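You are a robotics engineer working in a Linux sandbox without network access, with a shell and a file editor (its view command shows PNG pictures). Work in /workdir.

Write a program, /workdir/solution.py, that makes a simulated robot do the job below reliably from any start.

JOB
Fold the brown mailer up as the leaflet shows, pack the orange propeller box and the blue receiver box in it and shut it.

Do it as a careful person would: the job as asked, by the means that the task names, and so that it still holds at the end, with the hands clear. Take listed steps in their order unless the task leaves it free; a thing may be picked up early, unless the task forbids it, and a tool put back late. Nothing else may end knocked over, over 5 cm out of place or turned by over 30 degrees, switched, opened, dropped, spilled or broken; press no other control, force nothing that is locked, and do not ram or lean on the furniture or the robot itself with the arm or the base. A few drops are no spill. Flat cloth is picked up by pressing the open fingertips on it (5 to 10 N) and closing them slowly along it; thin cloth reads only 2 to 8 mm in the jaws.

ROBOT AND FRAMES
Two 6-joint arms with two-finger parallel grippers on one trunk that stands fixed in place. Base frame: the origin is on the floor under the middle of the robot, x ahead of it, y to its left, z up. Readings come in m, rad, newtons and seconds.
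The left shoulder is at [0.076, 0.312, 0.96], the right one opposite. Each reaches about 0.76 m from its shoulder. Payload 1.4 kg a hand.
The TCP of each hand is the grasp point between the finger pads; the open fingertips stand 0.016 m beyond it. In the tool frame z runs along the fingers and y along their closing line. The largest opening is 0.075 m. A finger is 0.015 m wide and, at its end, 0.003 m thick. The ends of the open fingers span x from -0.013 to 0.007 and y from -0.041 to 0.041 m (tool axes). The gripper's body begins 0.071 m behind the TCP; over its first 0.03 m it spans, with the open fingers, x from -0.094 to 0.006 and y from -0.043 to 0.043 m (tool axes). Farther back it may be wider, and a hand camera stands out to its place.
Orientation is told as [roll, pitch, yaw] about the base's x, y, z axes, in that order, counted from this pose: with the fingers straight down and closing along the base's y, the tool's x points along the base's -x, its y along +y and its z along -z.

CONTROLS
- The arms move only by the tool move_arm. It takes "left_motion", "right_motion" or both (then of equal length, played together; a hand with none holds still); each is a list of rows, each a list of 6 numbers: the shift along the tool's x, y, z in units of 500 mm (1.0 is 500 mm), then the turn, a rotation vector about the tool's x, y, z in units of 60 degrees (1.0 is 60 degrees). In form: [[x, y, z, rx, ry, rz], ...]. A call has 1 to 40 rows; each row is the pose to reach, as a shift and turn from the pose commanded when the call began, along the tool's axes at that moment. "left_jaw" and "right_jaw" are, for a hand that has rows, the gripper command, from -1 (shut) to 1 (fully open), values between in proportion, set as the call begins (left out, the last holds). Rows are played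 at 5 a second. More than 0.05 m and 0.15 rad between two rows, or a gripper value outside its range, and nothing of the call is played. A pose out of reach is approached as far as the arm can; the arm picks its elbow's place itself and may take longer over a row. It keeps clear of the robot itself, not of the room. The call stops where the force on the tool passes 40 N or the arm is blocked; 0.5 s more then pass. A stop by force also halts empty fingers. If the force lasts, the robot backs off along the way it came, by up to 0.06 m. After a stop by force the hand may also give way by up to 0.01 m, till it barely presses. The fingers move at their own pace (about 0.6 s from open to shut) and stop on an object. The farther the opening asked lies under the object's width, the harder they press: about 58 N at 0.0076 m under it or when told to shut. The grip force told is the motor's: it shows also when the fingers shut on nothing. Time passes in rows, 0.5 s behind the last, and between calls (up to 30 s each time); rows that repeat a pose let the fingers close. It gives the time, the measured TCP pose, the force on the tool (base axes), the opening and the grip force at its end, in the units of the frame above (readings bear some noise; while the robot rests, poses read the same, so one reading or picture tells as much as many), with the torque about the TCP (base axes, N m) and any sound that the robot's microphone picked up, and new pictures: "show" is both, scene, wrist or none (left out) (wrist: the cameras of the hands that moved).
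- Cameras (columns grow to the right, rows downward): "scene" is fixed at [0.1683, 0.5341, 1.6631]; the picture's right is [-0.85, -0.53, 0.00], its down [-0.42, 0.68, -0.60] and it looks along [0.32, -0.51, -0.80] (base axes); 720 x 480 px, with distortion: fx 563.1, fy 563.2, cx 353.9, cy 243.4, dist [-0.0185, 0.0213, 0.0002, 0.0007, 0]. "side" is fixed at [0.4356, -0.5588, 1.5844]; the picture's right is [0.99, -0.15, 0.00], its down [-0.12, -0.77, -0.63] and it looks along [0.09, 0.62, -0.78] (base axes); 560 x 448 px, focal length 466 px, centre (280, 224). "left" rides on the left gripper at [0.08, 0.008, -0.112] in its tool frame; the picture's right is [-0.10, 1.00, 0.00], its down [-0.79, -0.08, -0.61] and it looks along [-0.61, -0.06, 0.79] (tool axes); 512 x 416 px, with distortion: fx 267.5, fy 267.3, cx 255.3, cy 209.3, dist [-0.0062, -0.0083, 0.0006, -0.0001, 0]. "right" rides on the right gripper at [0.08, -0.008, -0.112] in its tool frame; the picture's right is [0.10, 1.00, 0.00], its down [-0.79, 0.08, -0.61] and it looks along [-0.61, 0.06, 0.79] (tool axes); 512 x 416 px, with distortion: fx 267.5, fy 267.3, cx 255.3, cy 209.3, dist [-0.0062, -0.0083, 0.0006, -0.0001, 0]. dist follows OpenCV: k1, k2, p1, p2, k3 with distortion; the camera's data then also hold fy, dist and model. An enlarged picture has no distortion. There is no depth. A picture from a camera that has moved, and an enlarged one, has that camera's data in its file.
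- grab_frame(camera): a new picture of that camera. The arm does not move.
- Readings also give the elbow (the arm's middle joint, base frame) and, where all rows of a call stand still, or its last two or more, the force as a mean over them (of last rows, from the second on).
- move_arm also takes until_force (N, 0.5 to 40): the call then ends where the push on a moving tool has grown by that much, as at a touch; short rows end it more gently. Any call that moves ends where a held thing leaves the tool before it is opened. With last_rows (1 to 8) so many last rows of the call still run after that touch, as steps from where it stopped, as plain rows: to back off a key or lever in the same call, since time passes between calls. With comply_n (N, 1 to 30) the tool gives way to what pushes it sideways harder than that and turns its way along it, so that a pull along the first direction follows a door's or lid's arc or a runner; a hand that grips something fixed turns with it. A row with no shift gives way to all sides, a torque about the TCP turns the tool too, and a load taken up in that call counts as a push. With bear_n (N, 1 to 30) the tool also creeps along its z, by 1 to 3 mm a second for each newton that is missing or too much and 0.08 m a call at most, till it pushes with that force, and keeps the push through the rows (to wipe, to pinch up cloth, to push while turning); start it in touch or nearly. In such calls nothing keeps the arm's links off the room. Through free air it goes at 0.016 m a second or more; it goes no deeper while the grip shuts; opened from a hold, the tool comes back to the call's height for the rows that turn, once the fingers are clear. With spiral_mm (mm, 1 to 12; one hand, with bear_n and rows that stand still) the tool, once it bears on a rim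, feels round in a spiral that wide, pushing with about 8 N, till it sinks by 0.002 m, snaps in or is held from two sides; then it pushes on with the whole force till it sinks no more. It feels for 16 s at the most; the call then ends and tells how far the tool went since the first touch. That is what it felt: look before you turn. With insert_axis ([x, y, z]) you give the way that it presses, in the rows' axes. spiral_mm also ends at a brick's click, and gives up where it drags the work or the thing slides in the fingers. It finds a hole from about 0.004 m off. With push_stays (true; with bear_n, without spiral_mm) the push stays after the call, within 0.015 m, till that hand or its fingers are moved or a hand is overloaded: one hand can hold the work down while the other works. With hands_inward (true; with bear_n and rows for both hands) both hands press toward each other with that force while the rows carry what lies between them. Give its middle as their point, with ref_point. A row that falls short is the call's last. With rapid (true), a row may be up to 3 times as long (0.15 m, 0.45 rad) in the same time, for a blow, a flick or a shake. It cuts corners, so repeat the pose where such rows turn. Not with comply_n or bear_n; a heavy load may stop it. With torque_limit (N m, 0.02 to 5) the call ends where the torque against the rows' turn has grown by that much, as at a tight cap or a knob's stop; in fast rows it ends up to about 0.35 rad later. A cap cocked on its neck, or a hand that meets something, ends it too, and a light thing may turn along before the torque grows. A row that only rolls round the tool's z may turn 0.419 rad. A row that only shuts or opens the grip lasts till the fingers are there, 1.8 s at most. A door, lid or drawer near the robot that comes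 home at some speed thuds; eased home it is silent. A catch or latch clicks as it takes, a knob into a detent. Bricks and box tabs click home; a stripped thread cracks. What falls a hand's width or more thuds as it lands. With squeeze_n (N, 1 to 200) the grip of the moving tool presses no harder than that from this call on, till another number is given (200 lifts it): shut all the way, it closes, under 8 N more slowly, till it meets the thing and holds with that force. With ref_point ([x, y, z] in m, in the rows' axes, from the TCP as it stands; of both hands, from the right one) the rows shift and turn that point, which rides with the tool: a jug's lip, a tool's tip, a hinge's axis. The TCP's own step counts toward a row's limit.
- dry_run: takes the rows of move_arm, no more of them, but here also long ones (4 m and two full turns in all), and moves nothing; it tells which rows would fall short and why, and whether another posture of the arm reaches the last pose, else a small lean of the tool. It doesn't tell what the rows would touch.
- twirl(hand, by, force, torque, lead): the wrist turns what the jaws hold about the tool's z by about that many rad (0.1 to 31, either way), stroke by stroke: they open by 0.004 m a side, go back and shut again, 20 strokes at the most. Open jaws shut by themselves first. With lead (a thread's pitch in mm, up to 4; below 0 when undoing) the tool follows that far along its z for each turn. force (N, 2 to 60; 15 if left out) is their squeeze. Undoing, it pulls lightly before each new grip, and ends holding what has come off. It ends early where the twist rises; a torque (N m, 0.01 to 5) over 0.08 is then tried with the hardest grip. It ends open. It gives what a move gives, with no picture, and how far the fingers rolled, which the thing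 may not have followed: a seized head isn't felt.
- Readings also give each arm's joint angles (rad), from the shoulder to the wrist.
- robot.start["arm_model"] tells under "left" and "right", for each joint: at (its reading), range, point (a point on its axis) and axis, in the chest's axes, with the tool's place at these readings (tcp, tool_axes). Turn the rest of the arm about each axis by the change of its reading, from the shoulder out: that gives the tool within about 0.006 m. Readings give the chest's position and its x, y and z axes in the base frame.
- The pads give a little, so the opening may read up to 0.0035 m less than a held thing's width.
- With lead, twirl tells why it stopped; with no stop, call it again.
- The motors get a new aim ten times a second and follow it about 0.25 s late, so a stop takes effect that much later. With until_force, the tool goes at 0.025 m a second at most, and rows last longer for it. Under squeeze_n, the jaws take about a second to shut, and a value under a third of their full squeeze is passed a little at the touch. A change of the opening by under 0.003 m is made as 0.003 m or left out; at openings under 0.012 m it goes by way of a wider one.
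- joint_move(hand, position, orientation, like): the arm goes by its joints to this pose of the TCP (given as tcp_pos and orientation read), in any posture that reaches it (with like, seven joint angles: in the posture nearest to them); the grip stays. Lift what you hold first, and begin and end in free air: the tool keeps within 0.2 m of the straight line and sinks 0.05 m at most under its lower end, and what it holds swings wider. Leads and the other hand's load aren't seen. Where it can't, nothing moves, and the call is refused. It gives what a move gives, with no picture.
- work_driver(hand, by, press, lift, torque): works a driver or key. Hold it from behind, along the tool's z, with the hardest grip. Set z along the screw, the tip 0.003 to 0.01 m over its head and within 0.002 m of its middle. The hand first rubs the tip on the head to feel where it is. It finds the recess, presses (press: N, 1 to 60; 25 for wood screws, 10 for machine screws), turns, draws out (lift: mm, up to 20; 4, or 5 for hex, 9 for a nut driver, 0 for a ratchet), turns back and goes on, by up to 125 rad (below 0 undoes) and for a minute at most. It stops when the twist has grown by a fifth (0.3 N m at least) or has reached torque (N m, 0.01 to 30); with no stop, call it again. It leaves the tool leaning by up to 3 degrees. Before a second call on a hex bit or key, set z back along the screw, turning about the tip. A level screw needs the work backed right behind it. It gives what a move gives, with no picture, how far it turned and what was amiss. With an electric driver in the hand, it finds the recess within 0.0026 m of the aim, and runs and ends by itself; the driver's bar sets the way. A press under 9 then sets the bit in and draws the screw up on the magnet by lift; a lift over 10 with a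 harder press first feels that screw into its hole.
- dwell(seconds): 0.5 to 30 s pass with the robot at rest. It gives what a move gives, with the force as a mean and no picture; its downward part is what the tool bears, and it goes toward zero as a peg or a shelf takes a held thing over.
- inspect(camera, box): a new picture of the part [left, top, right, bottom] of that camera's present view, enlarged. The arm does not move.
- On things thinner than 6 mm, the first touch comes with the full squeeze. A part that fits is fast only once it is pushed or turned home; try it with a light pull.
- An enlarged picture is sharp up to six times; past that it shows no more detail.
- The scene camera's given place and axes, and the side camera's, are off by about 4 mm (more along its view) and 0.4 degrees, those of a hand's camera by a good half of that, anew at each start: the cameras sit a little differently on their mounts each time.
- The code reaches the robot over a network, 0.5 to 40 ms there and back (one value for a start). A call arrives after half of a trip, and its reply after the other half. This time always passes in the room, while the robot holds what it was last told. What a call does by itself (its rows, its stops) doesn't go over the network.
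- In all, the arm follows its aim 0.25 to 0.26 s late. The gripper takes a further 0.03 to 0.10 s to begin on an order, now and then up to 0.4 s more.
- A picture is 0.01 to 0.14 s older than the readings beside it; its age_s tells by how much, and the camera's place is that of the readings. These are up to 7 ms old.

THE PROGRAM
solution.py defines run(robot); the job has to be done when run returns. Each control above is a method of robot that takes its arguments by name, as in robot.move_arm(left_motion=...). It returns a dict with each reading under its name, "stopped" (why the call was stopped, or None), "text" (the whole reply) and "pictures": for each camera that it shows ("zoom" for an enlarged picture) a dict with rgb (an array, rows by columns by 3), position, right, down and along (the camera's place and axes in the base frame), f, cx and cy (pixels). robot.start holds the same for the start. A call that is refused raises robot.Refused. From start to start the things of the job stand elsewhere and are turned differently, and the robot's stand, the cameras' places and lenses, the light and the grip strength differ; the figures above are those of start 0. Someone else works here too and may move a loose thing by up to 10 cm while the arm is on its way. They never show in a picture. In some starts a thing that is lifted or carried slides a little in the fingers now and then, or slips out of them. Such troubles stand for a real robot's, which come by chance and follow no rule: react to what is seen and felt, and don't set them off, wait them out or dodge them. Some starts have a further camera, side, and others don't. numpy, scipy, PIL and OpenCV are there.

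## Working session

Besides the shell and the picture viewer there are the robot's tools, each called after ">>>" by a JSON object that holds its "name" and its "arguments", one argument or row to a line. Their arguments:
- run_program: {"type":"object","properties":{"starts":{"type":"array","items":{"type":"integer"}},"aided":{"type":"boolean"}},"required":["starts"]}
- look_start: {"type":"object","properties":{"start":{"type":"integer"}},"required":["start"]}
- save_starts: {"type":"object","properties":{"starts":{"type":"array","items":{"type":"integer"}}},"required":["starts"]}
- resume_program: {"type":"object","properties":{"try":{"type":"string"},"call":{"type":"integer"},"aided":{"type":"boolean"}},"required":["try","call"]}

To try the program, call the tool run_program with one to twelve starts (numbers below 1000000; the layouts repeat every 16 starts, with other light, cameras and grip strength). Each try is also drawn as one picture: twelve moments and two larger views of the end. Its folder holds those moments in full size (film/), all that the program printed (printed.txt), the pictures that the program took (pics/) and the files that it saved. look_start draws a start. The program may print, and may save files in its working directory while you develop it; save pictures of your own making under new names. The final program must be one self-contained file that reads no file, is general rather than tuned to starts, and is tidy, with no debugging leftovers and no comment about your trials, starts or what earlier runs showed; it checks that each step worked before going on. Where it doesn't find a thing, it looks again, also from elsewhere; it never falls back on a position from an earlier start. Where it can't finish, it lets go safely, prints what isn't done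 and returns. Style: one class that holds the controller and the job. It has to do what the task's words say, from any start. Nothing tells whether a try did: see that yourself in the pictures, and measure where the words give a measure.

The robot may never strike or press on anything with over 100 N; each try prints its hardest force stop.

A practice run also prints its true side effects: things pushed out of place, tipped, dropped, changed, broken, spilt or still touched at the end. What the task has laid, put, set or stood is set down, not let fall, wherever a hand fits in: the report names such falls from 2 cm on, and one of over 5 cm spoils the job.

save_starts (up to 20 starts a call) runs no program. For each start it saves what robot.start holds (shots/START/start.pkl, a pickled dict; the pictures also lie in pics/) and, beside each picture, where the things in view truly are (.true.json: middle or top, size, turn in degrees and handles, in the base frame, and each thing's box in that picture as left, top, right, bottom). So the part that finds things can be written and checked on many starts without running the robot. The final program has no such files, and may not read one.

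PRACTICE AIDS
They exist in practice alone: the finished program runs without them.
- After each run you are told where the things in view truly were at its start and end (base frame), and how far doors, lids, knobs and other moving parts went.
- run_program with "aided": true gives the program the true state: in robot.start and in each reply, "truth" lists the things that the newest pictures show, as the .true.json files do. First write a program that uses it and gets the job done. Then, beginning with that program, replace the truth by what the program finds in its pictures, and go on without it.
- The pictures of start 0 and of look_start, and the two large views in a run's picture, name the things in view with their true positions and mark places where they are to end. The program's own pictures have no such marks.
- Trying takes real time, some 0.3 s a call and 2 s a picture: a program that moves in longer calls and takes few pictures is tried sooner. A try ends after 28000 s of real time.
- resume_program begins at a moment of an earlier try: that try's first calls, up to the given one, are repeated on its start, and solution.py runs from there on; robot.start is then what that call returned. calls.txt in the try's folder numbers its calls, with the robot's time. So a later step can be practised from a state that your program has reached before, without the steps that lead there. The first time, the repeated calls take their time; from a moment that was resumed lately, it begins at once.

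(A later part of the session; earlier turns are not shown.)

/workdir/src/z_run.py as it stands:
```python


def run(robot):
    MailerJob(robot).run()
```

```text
truly, parts that move: brown mailer right inner wall turns from 90 (shut) to 0 (open) degrees: -0 at the start, -0.7 to 107.8 on the way, 88.7 at the end; brown mailer right front ear turns from 90 (shut) to 0 (open) degrees: -0 at the start, -12.4 to 151.6 on the way, 89.4 at the end; brown mailer right wall top turns from 90 (shut) to 0 (open) degrees: -0 at the start, -0 to 103.5 on the way, 90.6 at the end; brown mailer right outer wall turns from 90 (shut) to 0 (open) degrees: -0 at the start, -0.3 to 92.9 on the way, 89.5 at the end; brown mailer left inner wall turns from 90 (shut) to 0 (open) degrees: -0 at the start, -0.2 to 108.2 on the way, 92.1 at the end; brown mailer right back ear turns from 90 (shut) to 0 (open) degrees: 0 at the start, -22.3 to 144.7 on the way, 89.4 at the end; brown mailer left wall top turns from 90 (shut) to 0 (open) degrees: -0 at the start, -0.5 to 94.6 on the way, 87.1 at the end; brown mailer left back ear turns from 90 (shut) to 0 (open) degrees: 0 at the start, -22.3 to 140.7 on the way, 89.4 at the end
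UNFINISHED fold_wings the right arm cannot reach

start 19: the program ran to its end; ended at 1210 s after 700 calls; force stops 0; side effects: none; picture: runs/085_start19/film.png
truly, at the start (base frame, m): brown mailer middle [0.299, 0.006, 0.741], turned -110.0 degrees; orange propeller box middle [0.519, 0.227, 0.748], turned 118.0 degrees; brown mailer inside top [0.302, 0.005, 0.742], turned -110.0 degrees; blue receiver box middle [0.32, -0.282, 0.748], turned 29.0 degrees; scrap tray middle [0.369, 0.495, 0.755], turned -90.0 degrees; brown mailer right back ear middle [0.336, -0.12, 0.741], turned to 0.0 degrees (shut 90.0, open 0.0); brown mailer right lid wing middle [0.415, -0.14, 0.741], turned to 0.0 degrees (shut 90.0, open 0.0); brown mailer right wall top middle [0.25, -0.131, 0.741], turned to -0.0 degrees (shut 90.0, open 0.0); brown mailer right outer wall middle [0.26, -0.102, 0.741], turned to -0.0 degrees (shut 90.0, open 0.0); brown mailer right inner wall middle [0.24, -0.159, 0.741], turned to -0.0 degrees (shut 90.0, open 0.0); gold thumb nut middle [0.359, 0.696, 0.768], turned -90.0 degrees; brown mailer back wall middle [0.374, -0.021, 0.741], turned to -0.0 degrees (shut 90.0, open 0.0); brown mailer lid middle [0.447, -0.047, 0.741], turned to -0.0 degrees (shut 90.0, open 0.0); arm middle [0.306, 0.705, 0.763], turned -140.0 degrees; arm middle [0.412, 0.705, 0.763], turned -40.0 degrees; brown mailer tuck flap middle [0.518, -0.073, 0.741], turned to -0.0 degrees (shut 90.0, open 0.0)
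truly, at the end (base frame, m): brown mailer middle [0.419, -0.029, 0.741], turned -92.0 degrees; orange propeller box middle [0.362, 0.32, 0.748], turned 180.0 degrees; brown mailer inside top [0.423, -0.029, 0.742], turned -92.0 degrees; blue receiver box middle [0.404, -0.027, 0.75], turned 89.0 degrees; brown mailer right wall top middle [0.416, -0.113, 0.798], turned to 87.9 degrees (shut 90.0, open 0.0); brown mailer front wall middle [0.368, -0.027, 0.769], turned to 90.0 degrees (shut 90.0, open 0.0); brown mailer tuck flap middle [0.46, -0.03, 0.923], turned to 6.4 degrees (shut 90.0, open 0.0); brown mailer lid middle [0.467, -0.03, 0.848], turned to 3.1 degrees (shut 90.0, open 0.0); brown mailer right lid wing middle [0.463, -0.129, 0.849], turned to 0.3 degrees (shut 90.0, open 0.0); brown mailer right inner wall middle [0.416, -0.11, 0.77], turned to 91.4 degrees (shut 90.0, open 0.0); brown mailer right outer wall middle [0.416, -0.115, 0.77], turned to 89.5 degrees (shut 90.0, open 0.0); brown mailer right back ear middle [0.445, -0.113, 0.768], turned to 89.4 degrees (shut 90.0, open 0.0); brown mailer left wall top middle [0.421, 0.055, 0.798], turned to 87.6 degrees (shut 90.0, open 0.0); brown mailer back wall middle [0.47, -0.031, 0.77], turned to 90.1 degrees (shut 90.0, open 0.0); brown mailer left front ear middle [0.393, 0.056, 0.768], turned to 89.4 degrees (shut 90.0, open 0.0); brown mailer left inner wall middle [0.421, 0.052, 0.77], turned to 91.7 degrees (shut 90.0, open 0.0)
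truly, parts that move: brown mailer right back ear turns from 90 (shut) to 0 (open) degrees: 0 at the start, -19.7 to 144.1 on the way, 89.4 at the end; brown mailer right lid wing turns from 90 (shut) to 0 (open) degrees: 0 at the start, 0 to 0.5 on the way, 0.3 at the end; brown mailer right wall top turns from 90 (shut) to 0 (open) degrees: -0 at the start, -1.9 to 103.4 on the way, 87.9 at the end; brown mailer right outer wall turns from 90 (shut) to 0 (open) degrees: -0 at the start, -0.2 to 91.6 on the way, 89.5 at the end; brown mailer right inner wall turns from 90 (shut) to 0 (open) degrees: -0 at the start, -0.6 to 107.5 on the way, 91.4 at the end; brown mailer back wall turns from 90 (shut) to 0 (open) degrees: -0 at the start, -0.6 to 149.2 on the way, 90.1 at the end; brown mailer lid turns from 90 (shut) to 0 (open) degrees: -0 at the start, -59.9 to 90.2 on the way, 3.1 at the end; brown mailer tuck flap turns from 90 (shut) to 0 (open) degrees: -0 at the start, -2.7 to 30.2 on the way, 6.4 at the end
UNFINISHED fold_wings the right arm cannot reach

start 20: the program ran to its end; ended at 1238 s after 746 calls; force stops 0; side effects: spares mailer flap is still touched; picture: runs/085_start20/film.png
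truly, at the start (base frame, m): brown mailer middle [0.464, -0.021, 0.741], turned -173.0 degrees; orange propeller box middle [0.525, 0.203, 0.748], turned 83.0 degrees; brown mailer inside top [0.465, -0.025, 0.742], turned -173.0 degrees; blue receiver box middle [0.522, -0.341, 0.748], turned 143.0 degrees; quadcopter motor middle [0.334, -0.52, 0.754], turned 30.0 degrees; quadcopter motor middle [0.334, -0.585, 0.754], turned -50.0 degrees; arm middle [0.406, 0.605, 0.763], turned -140.0 degrees; yellow flight battery middle [0.409, -0.515, 0.75], turned -78.0 degrees; gold thumb nut middle [0.459, 0.596, 0.768], turned -90.0 degrees; orange propeller middle [0.489, -0.515, 0.768], turned -95.0 degrees; top deck middle [0.459, 0.65, 0.766], turned -90.0 degrees; scrap tray middle [0.469, 0.395, 0.755], turned -90.0 degrees; carbon bottom plate middle [0.459, 0.65, 0.754], turned -90.0 degrees; arm middle [0.512, 0.605, 0.763], turned -40.0 degrees; arm middle [0.406, 0.695, 0.763], turned 140.0 degrees; gold thumb nut middle [0.459, 0.704, 0.768], turned -90.0 degrees
truly, at the end (base frame, m): brown mailer middle [0.433, -0.045, 0.759], turned -97.0 degrees; orange propeller box middle [0.465, -0.05, 0.757], turned -97.0 degrees; brown mailer inside top [0.437, -0.045, 0.759], turned -97.0 degrees; blue receiver box middle [0.427, -0.043, 0.772], turned -97.0 degrees; brown mailer tuck flap middle [0.474, -0.05, 0.914], turned to 23.9 degrees (shut 90.0, open 0.0); brown mailer lid middle [0.495, -0.052, 0.844], turned to 29.3 degrees (shut 90.0, open 0.0); brown mailer right lid wing middle [0.464, -0.129, 0.842], turned to 84.5 degrees (shut 90.0, open 0.0); brown mailer right wall top middle [0.444, -0.13, 0.812], turned to 88.3 degrees (shut 90.0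, open 0.0); brown mailer front wall middle [0.396, -0.04, 0.804], turned to 89.8 degrees (shut 90.0, open 0.0); brown mailer right front ear middle [0.406, -0.126, 0.794], turned to 89.4 degrees (shut 90.0, open 0.0); brown mailer left lid wing middle [0.506, 0.046, 0.845], turned to 0.1 degrees (shut 90.0, open 0.0); brown mailer right inner wall middle [0.434, -0.126, 0.786], turned to 91.0 degrees (shut 90.0, open 0.0); brown mailer right outer wall middle [0.433, -0.131, 0.786], turned to 89.5 degrees (shut 90.0, open 0.0); brown mailer left wall top middle [0.463, 0.036, 0.813], turned to 86.7 degrees (shut 90.0, open 0.0); brown mailer left front ear middle [0.426, 0.04, 0.795], turned to 89.4 degrees (shut 90.0, open 0.0); brown mailer back wall middle [0.491, -0.052, 0.768], turned to 89.4 degrees (shut 90.0, open 0.0)
truly, parts that move: brown mailer right lid wing turns from 90 (shut) to 0 (open) degrees: 0 at the start, 0 to 143.8 on the way, 84.5 at the end; brown mailer tuck flap turns from 90 (shut) to 0 (open) degrees: -0 at the start, -0 to 32.8 on the way, 23.9 at the end; brown mailer right back ear turns from 90 (shut) to 0 (open) degrees: 0 at the start, -17.5 to 140.6 on the way, 89.4 at the end; brown mailer lid turns from 90 (shut) to 0 (open) degrees: -0 at the start, -59.1 to 90.3 on the way, 29.3 at the end; brown mailer right inner wall turns from 90 (shut) to 0 (open) degrees: -0 at the start, -0.1 to 108.6 on the way, 91 at the end; brown mailer front wall turns from 90 (shut) to 0 (open) degrees: 0 at the start, 0 to 145 on the way, 89.8 at the end; brown mailer left front ear turns from 90 (shut) to 0 (open) degrees: -0 at the start, -14.5 to 147.8 on the way, 89.4 at the end; brown mailer left outer wall turns from 90 (shut) to 0 (open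) degrees: -0 at the start, -0.3 to 92.7 on the way, 89.5 at the end
UNFINISHED fold_wings the mailer is not to be seen

start 22: the program ran to its end; ended at 1291 s after 742 calls; force stops 0; side effects: none; picture: runs/085_start22/film.png
truly, at the start (base frame, m): brown mailer middle [0.424, -0.001, 0.741], turned -61.0 degrees; orange propeller box middle [0.375, 0.277, 0.748], turned 63.0 degrees; brown mailer inside top [0.427, 0.001, 0.742], turned -61.0 degrees; blue receiver box middle [0.571, -0.3, 0.748], turned -44.0 degrees; brown mailer front wall middle [0.355, -0.039, 0.741], turned to 0.0 degrees (shut 90.0, open 0.0); brown mailer right front ear middle [0.407, -0.131, 0.741], turned to -0.0 degrees (shut 90.0, open 0.0); brown mailer left front ear middle [0.305, 0.053, 0.741], turned to -0.0 degrees (shut 90.0, open 0.0); brown mailer left wall top middle [0.353, 0.126, 0.741], turned to -0.0 degrees (shut 90.0, open 0.0); brown mailer left inner wall middle [0.339, 0.152, 0.741], turned to -0.0 degrees (shut 90.0, open 0.0); brown mailer left outer wall middle [0.368, 0.099, 0.741], turned to -0.0 degrees (shut 90.0, open 0.0); brown mailer right outer wall middle [0.48, -0.101, 0.741], turned to -0.0 degrees (shut 90.0, open 0.0); brown mailer right wall top middle [0.495, -0.128, 0.741], turned to -0.0 degrees (shut 90.0, open 0.0); brown mailer right inner wall middle [0.509, -0.154, 0.741], turned to -0.0 degrees (shut 90.0, open 0.0); brown mailer left back ear middle [0.44, 0.129, 0.741], turned to 0.0 degrees (shut 90.0, open 0.0); brown mailer right back ear middle [0.543, -0.055, 0.741], turned to 0.0 degrees (shut 90.0, open 0.0); brown mailer back wall middle [0.493, 0.038, 0.741], turned to -0.0 degrees (shut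 90.0, open 0.0)
truly, at the end (base frame, m): brown mailer middle [0.444, -0.029, 0.741], turned -92.0 degrees; orange propeller box middle [0.475, -0.029, 0.75], turned -92.0 degrees; brown mailer inside top [0.448, -0.029, 0.742], turned -92.0 degrees; blue receiver box middle [0.432, -0.027, 0.75], turned -92.0 degrees; brown mailer right lid wing middle [0.465, -0.109, 0.847], turned to 86.3 degrees (shut 90.0, open 0.0); brown mailer tuck flap middle [0.477, -0.03, 0.921], turned to 10.5 degrees (shut 90.0, open 0.0); brown mailer right wall top middle [0.44, -0.112, 0.798], turned to 95.2 degrees (shut 90.0, open 0.0); brown mailer front wall middle [0.392, -0.027, 0.769], turned to 89.8 degrees (shut 90.0, open 0.0); brown mailer lid middle [0.489, -0.031, 0.848], turned to 6.1 degrees (shut 90.0, open 0.0); brown mailer right inner wall middle [0.44, -0.11, 0.77], turned to 84.1 degrees (shut 90.0, open 0.0); brown mailer right outer wall middle [0.44, -0.115, 0.77], turned to 89.6 degrees (shut 90.0, open 0.0); brown mailer right back ear middle [0.469, -0.113, 0.768], turned to 89.4 degrees (shut 90.0, open 0.0); brown mailer left wall top middle [0.447, 0.055, 0.798], turned to 88.8 degrees (shut 90.0, open 0.0); brown mailer back wall middle [0.495, -0.031, 0.77], turned to 89.9 degrees (shut 90.0, open 0.0); brown mailer left outer wall middle [0.447, 0.057, 0.77], turned to 89.5 degrees (shut 90.0, open 0.0); brown mailer left lid wing middle [0.493, 0.068, 0.849], turned to 0.1 degrees (shut 90.0, open 0.0)
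truly, parts that move: brown mailer front wall turns from 90 (shut) to 0 (open) degrees: 0 at the start, 0 to 147.4 on the way, 89.8 at the end; brown mailer right front ear turns from 90 (shut) to 0 (open) degrees: -0 at the start, -23 to 150.4 on the way, 89.4 at the end; brown mailer left front ear turns from 90 (shut) to 0 (open) degrees: -0 at the start, -23 to 147.9 on the way, 89.4 at the end; brown mailer left wall top turns from 90 (shut) to 0 (open) degrees: -0 at the start, -0 to 93.6 on the way, 88.8 at the end; brown mailer left inner wall turns from 90 (shut) to 0 (open) degrees: -0 at the start, -0 to 108.8 on the way, 90.4 at the end; brown mailer left outer wall turns from 90 (shut) to 0 (open) degrees: -0 at the start, -0.2 to 91.6 on the way, 89.5 at the end; brown mailer right outer wall turns from 90 (shut) to 0 (open) degrees: -0 at the start, -0.3 to 92.4 on the way, 89.6 at the end; brown mailer right wall top turns from 90 (shut) to 0 (open) degrees: -0 at the start, -2.8 to 103.1 on the way, 95.2 at the end
UNFINISHED fold_wings the right arm cannot reach

start 10: the program ran to its end; ended at 288 s after 177 calls; force stops 0; side effects: none; picture: runs/085_start10/film.png
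truly, at the start (base frame, m): brown mailer middle [0.472, -0.019, 0.741], turned -93.0 degrees; orange propeller box middle [0.538, 0.252, 0.748], turned 76.0 degrees; brown mailer inside top [0.476, -0.019, 0.742], turned -93.0 degrees; blue receiver box middle [0.565, -0.236, 0.748], turned -60.0 degrees; quadcopter motor middle [0.384, -0.485, 0.754], turned -50.0 degrees; quadcopter motor middle [0.384, -0.42, 0.754], turned 30.0 degrees; yellow flight battery middle [0.459, -0.415, 0.75], turned -78.0 degrees; scrap tray middle [0.519, 0.495, 0.755], turned -90.0 degrees; arm middle [0.456, 0.705, 0.763], turned -140.0 degrees; orange propeller middle [0.539, -0.415, 0.768], turned -95.0 degrees; quadcopter frame middle [0.519, -0.656, 0.76], turned -90.0 degrees; gold thumb nut middle [0.509, 0.696, 0.768], turned -90.0 degrees; blue propeller middle [0.594, -0.415, 0.768], turned -92.0 degrees; top deck middle [0.509, 0.75, 0.766], turned -90.0 degrees; carbon bottom plate middle [0.509, 0.75, 0.754], turned -90.0 degrees; long peg board middle [0.594, -0.415, 0.755], turned -90.0 degrees
truly, at the end (base frame, m): brown mailer middle [0.472, -0.019, 0.741], turned -93.0 degrees; orange propeller box middle [0.416, 0.343, 0.748], turned -1.0 degrees; brown mailer inside top [0.476, -0.019, 0.742], turned -93.0 degrees; blue receiver box middle [0.413, -0.237, 0.75], turned 0.0 degrees; quadcopter motor middle [0.384, -0.42, 0.754], turned 30.0 degrees; quadcopter motor middle [0.384, -0.485, 0.754], turned -50.0 degrees; yellow flight battery middle [0.459, -0.415, 0.75], turned -78.0 degrees; brown mailer right inner wall middle [0.462, -0.194, 0.741], turned to -0.0 degrees (shut 90.0, open 0.0); brown mailer right front ear middle [0.388, -0.12,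 0.741], turned to -0.0 degrees (shut 90.0, open 0.0); brown mailer right wall top middle [0.464, -0.164, 0.741], turned to -0.1 degrees (shut 90.0, open 0.0); orange propeller middle [0.539, -0.415, 0.768], turned -95.0 degrees; brown mailer left inner wall middle [0.481, 0.156, 0.741], turned to -0.0 degrees (shut 90.0, open 0.0); brown mailer right outer wall middle [0.465, -0.133, 0.741], turned to 0.1 degrees (shut 90.0, open 0.0); brown mailer left front ear middle [0.4, 0.091, 0.741], turned to -0.0 degrees (shut 90.0, open 0.0); scrap tray middle [0.519, 0.495, 0.755], turned -90.0 degrees; brown mailer left wall top middle [0.48, 0.126, 0.741], turned to -0.0 degrees (shut 90.0, open 0.0)
truly, parts that move: brown mailer right inner wall turns from 90 (shut) to 0 (open) degrees: -0 at the start, -0 to -0 on the way, -0 at the end; brown mailer right front ear turns from 90 (shut) to 0 (open) degrees: -0 at the start, -0 to -0 on the way, -0 at the end; brown mailer right wall top turns from 90 (shut) to 0 (open) degrees: -0 at the start, -0.1 to -0 on the way, -0.1 at the end; brown mailer left inner wall turns from 90 (shut) to 0 (open) degrees: -0 at the start, -0 to -0 on the way, -0 at the end; brown mailer right outer wall turns from 90 (shut) to 0 (open) degrees: -0 at the start, -0 to 0.1 on the way, 0.1 at the end; brown mailer left front ear turns from 90 (shut) to 0 (open) degrees: -0 at the start, -0 to -0 on the way, -0 at the end; brown mailer left wall top turns from 90 (shut) to 0 (open) degrees: -0 at the start, -0 to -0 on the way, -0 at the end; brown mailer left back ear turns from 90 (shut) to 0 (open) degrees: 0 at the start, 0 to 0 on the way, 0 at the end
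UNFINISHED clear_way the blue box is in the way

start 11: the program ran to its end; ended at 1303 s after 764 calls; force stops 0; side effects: none; picture: runs/085_start11/film.png
truly, at the start (base frame, m): brown mailer middle [0.299, -0.056, 0.741], turned -106.0 degrees; orange propeller box middle [0.447, 0.141, 0.748], turned 97.0 degrees; brown mailer inside top [0.303, -0.057, 0.742], turned -106.0 degrees; blue receiver box middle [0.309, -0.406, 0.748], turned 24.0 degrees; brown mailer right back ear middle [0.346, -0.179, 0.741], turned to 0.0 degrees (shut 90.0, open 0.0); brown mailer right inner wall middle [0.252, -0.225, 0.741], turned to -0.0 degrees (shut 90.0, open 0.0); brown mailer right wall top middle [0.26, -0.196, 0.741], turned to -0.0 degrees (shut 90.0, open 0.0); brown mailer right lid wing middle [0.426, -0.194, 0.741], turned to 0.0 degrees (shut 90.0, open 0.0); brown mailer right outer wall middle [0.269, -0.166, 0.741], turned to -0.0 degrees (shut 90.0, open 0.0); scrap tray middle [0.369, 0.395, 0.755], turned -90.0 degrees; brown mailer right front ear middle [0.196, -0.137, 0.741], turned to -0.0 degrees (shut 90.0, open 0.0); brown mailer back wall middle [0.376, -0.077, 0.741], turned to -0.0 degrees (shut 90.0, open 0.0); brown mailer lid middle [0.451, -0.098, 0.741], turned to -0.0 degrees (shut 90.0, open 0.0); arm middle [0.306, 0.605, 0.763], turned -140.0 degrees; gold thumb nut middle [0.359, 0.596, 0.768], turned -90.0 degrees; orange propeller middle [0.389, -0.515, 0.768], turned -95.0 degrees
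truly, at the end (base frame, m): brown mailer middle [0.462, -0.077, 0.741], turned -89.0 degrees; orange propeller box middle [0.481, -0.078, 0.75], turned 91.0 degrees; brown mailer inside top [0.466, -0.077, 0.742], turned -89.0 degrees; blue receiver box middle [0.435, -0.073, 0.75], turned 91.0 degrees; brown mailer left lid wing middle [0.484, 0.001, 0.846], turned to 90.0 degrees (shut 90.0, open 0.0); brown mailer right lid wing middle [0.487, -0.155, 0.846], turned to 87.0 degrees (shut 90.0, open 0.0); brown mailer left wall top middle [0.461, 0.007, 0.798], turned to 88.2 degrees (shut 90.0, open 0.0); brown mailer right wall top middle [0.464, -0.16, 0.798], turned to 91.0 degrees (shut 90.0, open 0.0); brown mailer left front ear middle [0.432, 0.007, 0.768], turned to 89.4 degrees (shut 90.0, open 0.0); brown mailer right front ear middle [0.435, -0.161, 0.768], turned to 89.4 degrees (shut 90.0, open 0.0); brown mailer left outer wall middle [0.461, 0.009, 0.77], turned to 89.5 degrees (shut 90.0, open 0.0); brown mailer right outer wall middle [0.464, -0.163, 0.77], turned to 89.5 degrees (shut 90.0, open 0.0); brown mailer left inner wall middle [0.461, 0.004, 0.77], turned to 91.1 degrees (shut 90.0, open 0.0); brown mailer right inner wall middle [0.464, -0.157, 0.77], turned to 88.3 degrees (shut 90.0, open 0.0); brown mailer tuck flap middle [0.477, -0.076, 0.908], turned to 55.7 degrees (shut 90.0, open 0.0); brown mailer lid middle [0.506, -0.076, 0.847], turned to 6.6 degrees (shut 90.0, open 0.0)
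truly, parts that move: brown mailer right back ear turns from 90 (shut) to 0 (open) degrees: 0 at the start, -23.2 to 145.1 on the way, 89.4 at the end; brown mailer right inner wall turns from 90 (shut) to 0 (open) degrees: -0 at the start, -0.1 to 107 on the way, 88.3 at the end; brown mailer right wall top turns from 90 (shut) to 0 (open) degrees: -0 at the start, -0 to 103.6 on the way, 91 at the end; brown mailer right lid wing turns from 90 (shut) to 0 (open) degrees: 0 at the start, -0.1 to 147.1 on the way, 87 at the end; brown mailer right outer wall turns from 90 (shut) to 0 (open) degrees: -0 at the start, -0.2 to 92.5 on the way, 89.5 at the end; brown mailer right front ear turns from 90 (shut) to 0 (open) degrees: -0 at the start, -21.4 to 147.6 on the way, 89.4 at the end; brown mailer back wall turns from 90 (shut) to 0 (open) degrees: -0 at the start, -0.3 to 150.4 on the way, 90.7 at the end; brown mailer lid turns from 90 (shut) to 0 (open) degrees: -0 at the start, -60.9 to 89.9 on the way, 6.6 at the end
UNFINISHED shut the tuck flap is not in

start 12: the program ran to its end; ended at 289 s after 172 calls; force stops 0; side effects: none; picture: runs/085_start12/film.png
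truly, at the start (base frame, m): brown mailer middle [0.35, 0.031, 0.741], turned -78.0 degrees; orange propeller box middle [0.373, 0.308, 0.748], turned 120.0 degrees; brown mailer inside top [0.353, 0.032, 0.742], turned -78.0 degrees; blue receiver box middle [0.541, -0.143, 0.748], turned -100.0 degrees; brown mailer left inner wall middle [0.313, 0.202, 0.741], turned to -0.0 degrees (shut 90.0, open 0.0); brown mailer left wall top middle [0.319, 0.173, 0.741], turned to -0.0 degrees (shut 90.0, open 0.0); brown mailer left outer wall middle [0.326, 0.143, 0.741], turned to -0.0 degrees (shut 90.0, open 0.0); brown mailer left back ear middle [0.404, 0.15, 0.741], turned to 0.0 degrees (shut 90.0, open 0.0); brown mailer left front ear middle [0.252, 0.118, 0.741], turned to -0.0 degrees (shut 90.0, open 0.0); quadcopter motor middle [0.284, -0.42, 0.754], turned 30.0 degrees; quadcopter motor middle [0.284, -0.485, 0.754], turned -50.0 degrees; brown mailer left lid wing middle [0.485, 0.16, 0.741], turned to 0.0 degrees (shut 90.0, open 0.0); yellow flight battery middle [0.359, -0.415, 0.75], turned -78.0 degrees; orange propeller middle [0.439, -0.415, 0.768], turned -95.0 degrees; brown mailer back wall middle [0.427, 0.047, 0.741], turned to -0.0 degrees (shut 90.0, open 0.0); brown mailer front wall middle [0.272, 0.014, 0.741], turned to 0.0 degrees (shut 90.0, open 0.0)
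truly, at the end (base frame, m): brown mailer middle [0.35, 0.031, 0.741], turned -78.0 degrees; orange propeller box middle [0.468, 0.331, 0.748], turned 115.0 degrees; brown mailer inside top [0.353, 0.032, 0.742], turned -78.0 degrees; blue receiver box middle [0.371, -0.234, 0.748], turned -180.0 degrees; quadcopter motor middle [0.284, -0.42, 0.754], turned 30.0 degrees; yellow flight battery middle [0.359, -0.415, 0.75], turned -78.0 degrees; brown mailer left inner wall middle [0.313, 0.202, 0.741], turned to -0.0 degrees (shut 90.0, open 0.0); orange propeller middle [0.439, -0.415, 0.768], turned -95.0 degrees; quadcopter motor middle [0.284, -0.485, 0.754], turned -50.0 degrees; brown mailer left wall top middle [0.319, 0.173, 0.741], turned to -0.0 degrees (shut 90.0, open 0.0); brown mailer left outer wall middle [0.326, 0.143, 0.741], turned to -0.0 degrees (shut 90.0, open 0.0); blue propeller middle [0.494, -0.415, 0.768], turned -92.0 degrees; scrap tray middle [0.419, 0.495, 0.755], turned -90.0 degrees; brown mailer right inner wall middle [0.386, -0.141, 0.741], turned to -0.0 degrees (shut 90.0, open 0.0); long peg board middle [0.494, -0.415, 0.755], turned -90.0 degrees; brown mailer left back ear middle [0.404, 0.15, 0.741], turned to 0.0 degrees (shut 90.0, open 0.0)
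truly, parts that move: brown mailer left inner wall turns from 90 (shut) to 0 (open) degrees: -0 at the start, -0 to -0 on the way, -0 at the end; brown mailer left wall top turns from 90 (shut) to 0 (open) degrees: -0 at the start, -0 to -0 on the way, -0 at the end; brown mailer left outer wall turns from 90 (shut) to 0 (open) degrees: -0 at the start, -0 to -0 on the way, -0 at the end; brown mailer left back ear turns from 90 (shut) to 0 (open) degrees: 0 at the start, 0 to 0 on the way, 0 at the end; brown mailer left front ear turns from 90 (shut) to 0 (open) degrees: -0 at the start, -0 to -0 on the way, -0 at the end; brown mailer left lid wing turns from 90 (shut) to 0 (open) degrees: 0 at the start, 0 to 0 on the way, 0 at the end; brown mailer back wall turns from 90 (shut) to 0 (open) degrees: -0 at the start, -0 to -0 on the way, -0 at the end; brown mailer front wall turns from 90 (shut) to 0 (open) degrees: 0 at the start, 0 to 0 on the way, 0 at the end
UNFINISHED clear_way the blue box is in the way

start 13: the program ran to its end; ended at 281 s after 178 calls; force stops 0; side effects: none; picture: runs/085_start13/film.png
truly, at the start (base frame, m): brown mailer middle [0.464, -0.135, 0.741], turned -177.0 degrees; orange propeller box middle [0.356, 0.14, 0.748], turned -14.0 degrees; brown mailer inside top [0.464, -0.139, 0.742], turned -177.0 degrees; blue receiver box middle [0.31, -0.366, 0.748], turned 97.0 degrees; brown mailer right front ear middle [0.355, -0.062, 0.741], turned to -0.0 degrees (shut 90.0, open 0.0); brown mailer right inner wall middle [0.289, -0.143, 0.741], turned to -0.0 degrees (shut 90.0, open 0.0); brown mailer right wall top middle [0.319, -0.142, 0.741], turned to -0.0 degrees (shut 90.0, open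 0.0); brown mailer right outer wall middle [0.349, -0.14, 0.741], turned to -0.0 degrees (shut 90.0, open 0.0); brown mailer front wall middle [0.46, -0.056, 0.741], turned to 0.0 degrees (shut 90.0, open 0.0); brown mailer right lid wing middle [0.373, -0.298, 0.741], turned to 0.0 degrees (shut 90.0, open 0.0); brown mailer right back ear middle [0.362, -0.217, 0.741], turned to 0.0 degrees (shut 90.0, open 0.0); brown mailer lid middle [0.471, -0.292, 0.741], turned to -0.0 degrees (shut 90.0, open 0.0); brown mailer back wall middle [0.468, -0.214, 0.741], turned to -0.0 degrees (shut 90.0, open 0.0); brown mailer tuck flap middle [0.475, -0.368, 0.741], turned to -0.0 degrees (shut 90.0, open 0.0); brown mailer left front ear middle [0.566, -0.052, 0.741], turned to -0.0 degrees (shut 90.0, open 0.0); brown mailer left lid wing middle [0.57, -0.289, 0.741], turned to 0.0 degrees (shut 90.0, open 0.0)
truly, at the end (base frame, m): brown mailer middle [0.465, -0.134, 0.741], turned -176.0 degrees; orange propeller box middle [0.37, 0.2, 0.748], turned 1.0 degrees; brown mailer inside top [0.465, -0.138, 0.742], turned -176.0 degrees; blue receiver box middle [0.367, -0.382, 0.748], turned -179.0 degrees; brown mailer right lid wing middle [0.377, -0.3, 0.741], turned to 0.4 degrees (shut 90.0, open 0.0); scrap tray middle [0.419, 0.345, 0.755], turned -90.0 degrees; brown mailer right back ear middle [0.365, -0.219, 0.741], turned to 0.3 degrees (shut 90.0, open 0.0); brown mailer lid middle [0.476, -0.292, 0.741], turned to -0.0 degrees (shut 90.0, open 0.0); brown mailer right inner wall middle [0.29, -0.146, 0.741], turned to 0.0 degrees (shut 90.0, open 0.0); brown mailer tuck flap middle [0.481, -0.367, 0.741], turned to 0.0 degrees (shut 90.0, open 0.0); brown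 mailer right wall top middle [0.32, -0.144, 0.741], turned to 0.0 degrees (shut 90.0, open 0.0); brown mailer right outer wall middle [0.351, -0.142, 0.741], turned to 0.2 degrees (shut 90.0, open 0.0); brown mailer back wall middle [0.47, -0.214, 0.741], turned to 0.0 degrees (shut 90.0, open 0.0); gold thumb nut middle [0.409, 0.546, 0.768], turned -90.0 degrees; quadcopter motor middle [0.284, -0.57, 0.754], turned 30.0 degrees; yellow flight battery middle [0.359, -0.565, 0.75], turned -78.0 degrees
truly, parts that move: brown mailer right front ear turns from 90 (shut) to 0 (open) degrees: -0 at the start, -0 to -0 on the way, -0 at the end; brown mailer right inner wall turns from 90 (shut) to 0 (open) degrees: -0 at the start, -0 to -0 on the way, 0 at the end; brown mailer right wall top turns from 90 (shut) to 0 (open) degrees: -0 at the start, -0 to -0 on the way, 0 at the end; brown mailer right outer wall turns from 90 (shut) to 0 (open) degrees: -0 at the start, -0 to 0.4 on the way, 0.2 at the end; brown mailer front wall turns from 90 (shut) to 0 (open) degrees: 0 at the start, 0 to 0 on the way, 0 at the end; brown mailer right lid wing turns from 90 (shut) to 0 (open) degrees: 0 at the start, 0 to 0.4 on the way, 0.4 at the end; brown mailer right back ear turns from 90 (shut) to 0 (open) degrees: 0 at the start, 0 to 0.3 on the way, 0.3 at the end; brown mailer lid turns from 90 (shut) to 0 (open) degrees: -0 at the start, -0.1 to -0 on the way, -0 at the end
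UNFINISHED clear_way the blue box is in the way

start 14: the program ran to its end; ended at 304 s after 188 calls; force stops 0; side effects: none; picture: runs/085_start14/film.png
truly, at the start (base frame, m): brown mailer middle [0.47, -0.167, 0.741], turned -105.0 degrees; orange propeller box middle [0.652, 0.103, 0.748], turned 27.0 degrees; brown mailer inside top [0.474, -0.168, 0.742], turned -105.0 degrees; blue receiver box middle [0.472, -0.34, 0.75], turned 26.0 degrees; quadcopter motor middle [0.384, -0.57, 0.754], turned 30.0 degrees; quadcopter motor middle [0.384, -0.635, 0.754], turned -50.0 degrees; yellow flight battery middle [0.459, -0.565, 0.75], turned -78.0 degrees; arm middle [0.456, 0.555, 0.763], turned -140.0 degrees; scrap tray middle [0.519, 0.345, 0.755], turned -90.0 degrees; gold thumb nut middle [0.509, 0.546, 0.768], turned -90.0 degrees; orange propeller middle [0.539, -0.565, 0.768], turned -95.0 degrees; top deck middle [0.509, 0.6, 0.766], turned -90.0 degrees; arm middle [0.456, 0.645, 0.763], turned 140.0 degrees; brown mailer right inner wall middle [0.426, -0.336, 0.741], turned to -0.0 degrees (shut 90.0, open 0.0); carbon bottom plate middle [0.509, 0.6, 0.754], turned -90.0 degrees; blue propeller middle [0.594, -0.565, 0.768], turned -92.0 degrees
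truly, at the end (base frame, m): brown mailer middle [0.472, -0.166, 0.741], turned -104.0 degrees; orange propeller box middle [0.414, 0.205, 0.748], turned 0.0 degrees; brown mailer inside top [0.476, -0.167, 0.742], turned -104.0 degrees; blue receiver box middle [0.418, -0.374, 0.75], turned 0.0 degrees; brown mailer right front ear middle [0.37, -0.249, 0.741], turned to -0.0 degrees (shut 90.0, open 0.0); brown mailer right inner wall middle [0.428, -0.336, 0.741], turned to -0.0 degrees (shut 90.0, open 0.0); brown mailer right wall top middle [0.436, -0.307, 0.741], turned to -0.0 degrees (shut 90.0, open 0.0); brown mailer right outer wall middle [0.443, -0.277, 0.741], turned to 0.0 degrees (shut 90.0, open 0.0); brown mailer front wall middle [0.395, -0.146, 0.741], turned to 0.0 degrees (shut 90.0, open 0.0); scrap tray middle [0.514, 0.35, 0.755], turned -92.0 degrees; brown mailer right back ear middle [0.521, -0.287, 0.741], turned to 0.4 degrees (shut 90.0, open 0.0); arm middle [0.456, 0.555, 0.763], turned -140.0 degrees; quadcopter motor middle [0.384, -0.57, 0.754], turned 30.0 degrees; yellow flight battery middle [0.459, -0.565, 0.75], turned -78.0 degrees; gold thumb nut middle [0.509, 0.546, 0.768], turned -90.0 degrees; brown mailer back wall middle [0.549, -0.186, 0.741], turned to 0.0 degrees (shut 90.0, open 0.0)
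truly, parts that move: brown mailer right inner wall turns from 90 (shut) to 0 (open) degrees: -0 at the start, -0 to -0 on the way, -0 at the end; brown mailer right front ear turns from 90 (shut) to 0 (open) degrees: -0 at the start, -0 to -0 on the way, -0 at the end; brown mailer right wall top turns from 90 (shut) to 0 (open) degrees: 0 at the start, 0 to 0 on the way, -0 at the end; brown mailer right outer wall turns from 90 (shut) to 0 (open) degrees: -0 at the start, -0 to -0 on the way, 0 at the end; brown mailer front wall turns from 90 (shut) to 0 (open) degrees: -0 at the start, -0 to -0 on the way, 0 at the end; brown mailer right back ear turns from 90 (shut) to 0 (open) degrees: 0.5 at the start, 0.4 to 0.5 on the way, 0.4 at the end; brown mailer back wall turns from 90 (shut) to 0 (open) degrees: 0 at the start, 0 to 0.1 on the way, 0 at the end; brown mailer left inner wall turns from 90 (shut) to 0 (open) degrees: 0 at the start, 0 to 0 on the way, 0 at the end
UNFINISHED clear_way the blue box is in the way

start 15: the program ran to its end; ended at 1248 s after 751 calls; force stops 0; side effects: spares mailer flap is still touched; picture: runs/085_start15/film.png
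truly, at the start (base frame, m): brown mailer middle [0.451, 0.067, 0.741], turned -89.0 degrees; orange propeller box middle [0.656, 0.296, 0.748], turned -115.0 degrees; brown mailer inside top [0.455, 0.067, 0.742], turned -89.0 degrees; blue receiver box middle [0.52, -0.239, 0.748], turned 134.0 degrees; brown mailer right front ear middle [0.375, -0.04, 0.741], turned to -0.0 degrees (shut 90.0, open 0.0); brown mailer front wall middle [0.372, 0.065, 0.741], turned to 0.0 degrees (shut 90.0, open 0.0); brown mailer right outer wall middle [0.453, -0.048, 0.741], turned to -0.0 degrees (shut 90.0, open 0.0); brown mailer right wall top middle [0.454, -0.078, 0.741], turned to -0.0 degrees (shut 90.0, open 0.0); brown mailer right inner wall middle [0.455, -0.108, 0.741], turned to -0.0 degrees (shut 90.0, open 0.0); arm middle [0.456, 0.655, 0.763], turned -140.0 degrees; scrap tray middle [0.519, 0.445, 0.755], turned -90.0 degrees; brown mailer left front ear middle [0.371, 0.171, 0.741], turned to -0.0 degrees (shut 90.0, open 0.0); brown mailer right back ear middle [0.531, -0.037, 0.741], turned to 0.0 degrees (shut 90.0, open 0.0); brown mailer left inner wall middle [0.447, 0.242, 0.741], turned to -0.0 degrees (shut 90.0, open 0.0); brown mailer back wall middle [0.531, 0.069, 0.741], turned to -0.0 degrees (shut 90.0, open 0.0); brown mailer left outer wall middle [0.448, 0.181, 0.741], turned to -0.0 degrees (shut 90.0, open 0.0)
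truly, at the end (base frame, m): brown mailer middle [0.441, -0.028, 0.765], turned -96.0 degrees; orange propeller box middle [0.473, -0.026, 0.759], turned -96.0 degrees; brown mailer inside top [0.445, -0.028, 0.764], turned -96.0 degrees; blue receiver box middle [0.436, -0.023, 0.779], turned -96.0 degrees; brown mailer tuck flap middle [0.478, -0.031, 0.91], turned to 17.2 degrees (shut 90.0, open 0.0); brown mailer lid middle [0.502, -0.034, 0.84], turned to 41.4 degrees (shut 90.0, open 0.0); brown mailer right lid wing middle [0.473, -0.109, 0.836], turned to 88.3 degrees (shut 90.0, open 0.0); brown mailer right wall top middle [0.46, -0.114, 0.815], turned to 88.3 degrees (shut 90.0, open 0.0); brown mailer front wall middle [0.41, -0.024, 0.814], turned to 90.1 degrees (shut 90.0, open 0.0); brown mailer right front ear middle [0.42, -0.11, 0.802], turned to 89.4 degrees (shut 90.0, open 0.0); brown mailer right inner wall middle [0.447, -0.109, 0.791], turned to 91.0 degrees (shut 90.0, open 0.0); brown mailer right outer wall middle [0.446, -0.114, 0.79], turned to 89.5 degrees (shut 90.0, open 0.0); brown mailer left lid wing middle [0.511, 0.065, 0.841], turned to 0.1 degrees (shut 90.0, open 0.0); brown mailer left wall top middle [0.476, 0.053, 0.815], turned to 87.6 degrees (shut 90.0, open 0.0); brown mailer back wall middle [0.499, -0.033, 0.766], turned to 89.9 degrees (shut 90.0, open 0.0); brown mailer left front ear middle [0.437, 0.057, 0.803], turned to 89.4 degrees (shut 90.0, open 0.0)
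truly, parts that move: brown mailer right front ear turns from 90 (shut) to 0 (open) degrees: -0 at the start, -21 to 147.9 on the way, 89.4 at the end; brown mailer front wall turns from 90 (shut) to 0 (open) degrees: 0 at the start, 0 to 146.8 on the way, 90.1 at the end; brown mailer right outer wall turns from 90 (shut) to 0 (open) degrees: -0 at the start, -0.2 to 92.2 on the way, 89.5 at the end; brown mailer right wall top turns from 90 (shut) to 0 (open) degrees: -0 at the start, -0.5 to 103.5 on the way, 88.3 at the end; brown mailer right inner wall turns from 90 (shut) to 0 (open) degrees: -0 at the start, -0 to 107.4 on the way, 91 at the end; brown mailer left front ear turns from 90 (shut) to 0 (open) degrees: -0 at the start, -21 to 146.8 on the way, 89.4 at the end; brown mailer right back ear turns from 90 (shut) to 0 (open) degrees: 0 at the start, -14.3 to 147.2 on the way, 89.4 at the end; brown mailer left inner wall turns from 90 (shut) to 0 (open) degrees: -0 at the start, -0.2 to 108.1 on the way, 91.6 at the end
UNFINISHED fold_wings the mailer is not to be seen
```

```bash
cd /workdir && ls && wc -l src/*.py && cat lg.sh && cat x.py && cat mk.py
```

```text
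cal.pkl
cal1.py
cal2.py
cal3.py
calc.py
dev.py
ed.py
ev.py
ev_new.pkl
ev_new.txt
evs.py
fit.py
geo.py
lg.sh
lib0.py
lib1.py
mk.py
off.py
old
p.sh
pics
pics.py
rp.py
runs
sh.py
shots
solution.py
src
start0
t.py
util.py
v
vp.py
vt.py
vt1.py
vt2.py
vt3.py
vt4.py
vt5.py
x.py
x1.py
x2.py
x3.py
x4.py
   87 src/a_head.py
  232 src/b_card.py
  247 src/c_motion.py
  231 src/d_vision.py
  325 src/f_steps.py
   87 src/g_pack.py
  139 src/h_shut.py
  198 src/y_job.py
    4 src/z_run.py
 1550 total
# lg.sh run_startN [from-ck] [to-ck]
for d in /workdir/runs/$1*; do echo "== $(basename $d)"; if [ -n "$2" ] && grep -q "CK $2" $d/log.txt; then sed -n "/CK $2/,/CK ${3:-zzz}/p" $d/log.txt; else sed -n "1,/CK ${3:-zzz}/p" $d/log.txt; fi | sed "s/left /L/g; s/right /R/g; s/'//g" | cut -c1-150; done
def run(robot):
    j=begin(robot); j.VERB=1; j.QUIET=1; stages(j)
import sys,glob,base64,zlib,pickle,os,re
a=sys.argv[1:]
s=''.join(open(f).read() for f in sorted(glob.glob('src/*.py')) if a and not f.endswith('z_run.py') or not a)
if a:
    ck={}
    for run,name in zip(a[1::2],a[2::2]):
        for d in sorted(glob.glob(f'runs/{run}*')):
            if os.path.exists(f'{d}/ck_{name}.pkl'):
                b=open(f'{d}/ck_{name}.pkl','rb').read(); o=pickle.loads(b)
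                t=[float(l.split()[1]) for l in open(f'{d}/calls.txt') if l.split()[0]==str(o['_n'])]
                ck[t[0] if t else o['_reply']['time_s']]=base64.b64encode(zlib.compress(b)).decode(); print('try',os.path.basename(d),'call',o['_n'],t)
    s+='\n'+f'CK={ck!r}\n'+open('dev.py').read()+open(a[0]).read()
else:
    s=re.sub(r'(?m)^ *(self\.say\(|self\.note\(|P=\[).*\n','',s)
open('solution.py','w').write(s); compile(s,'s','exec')
```

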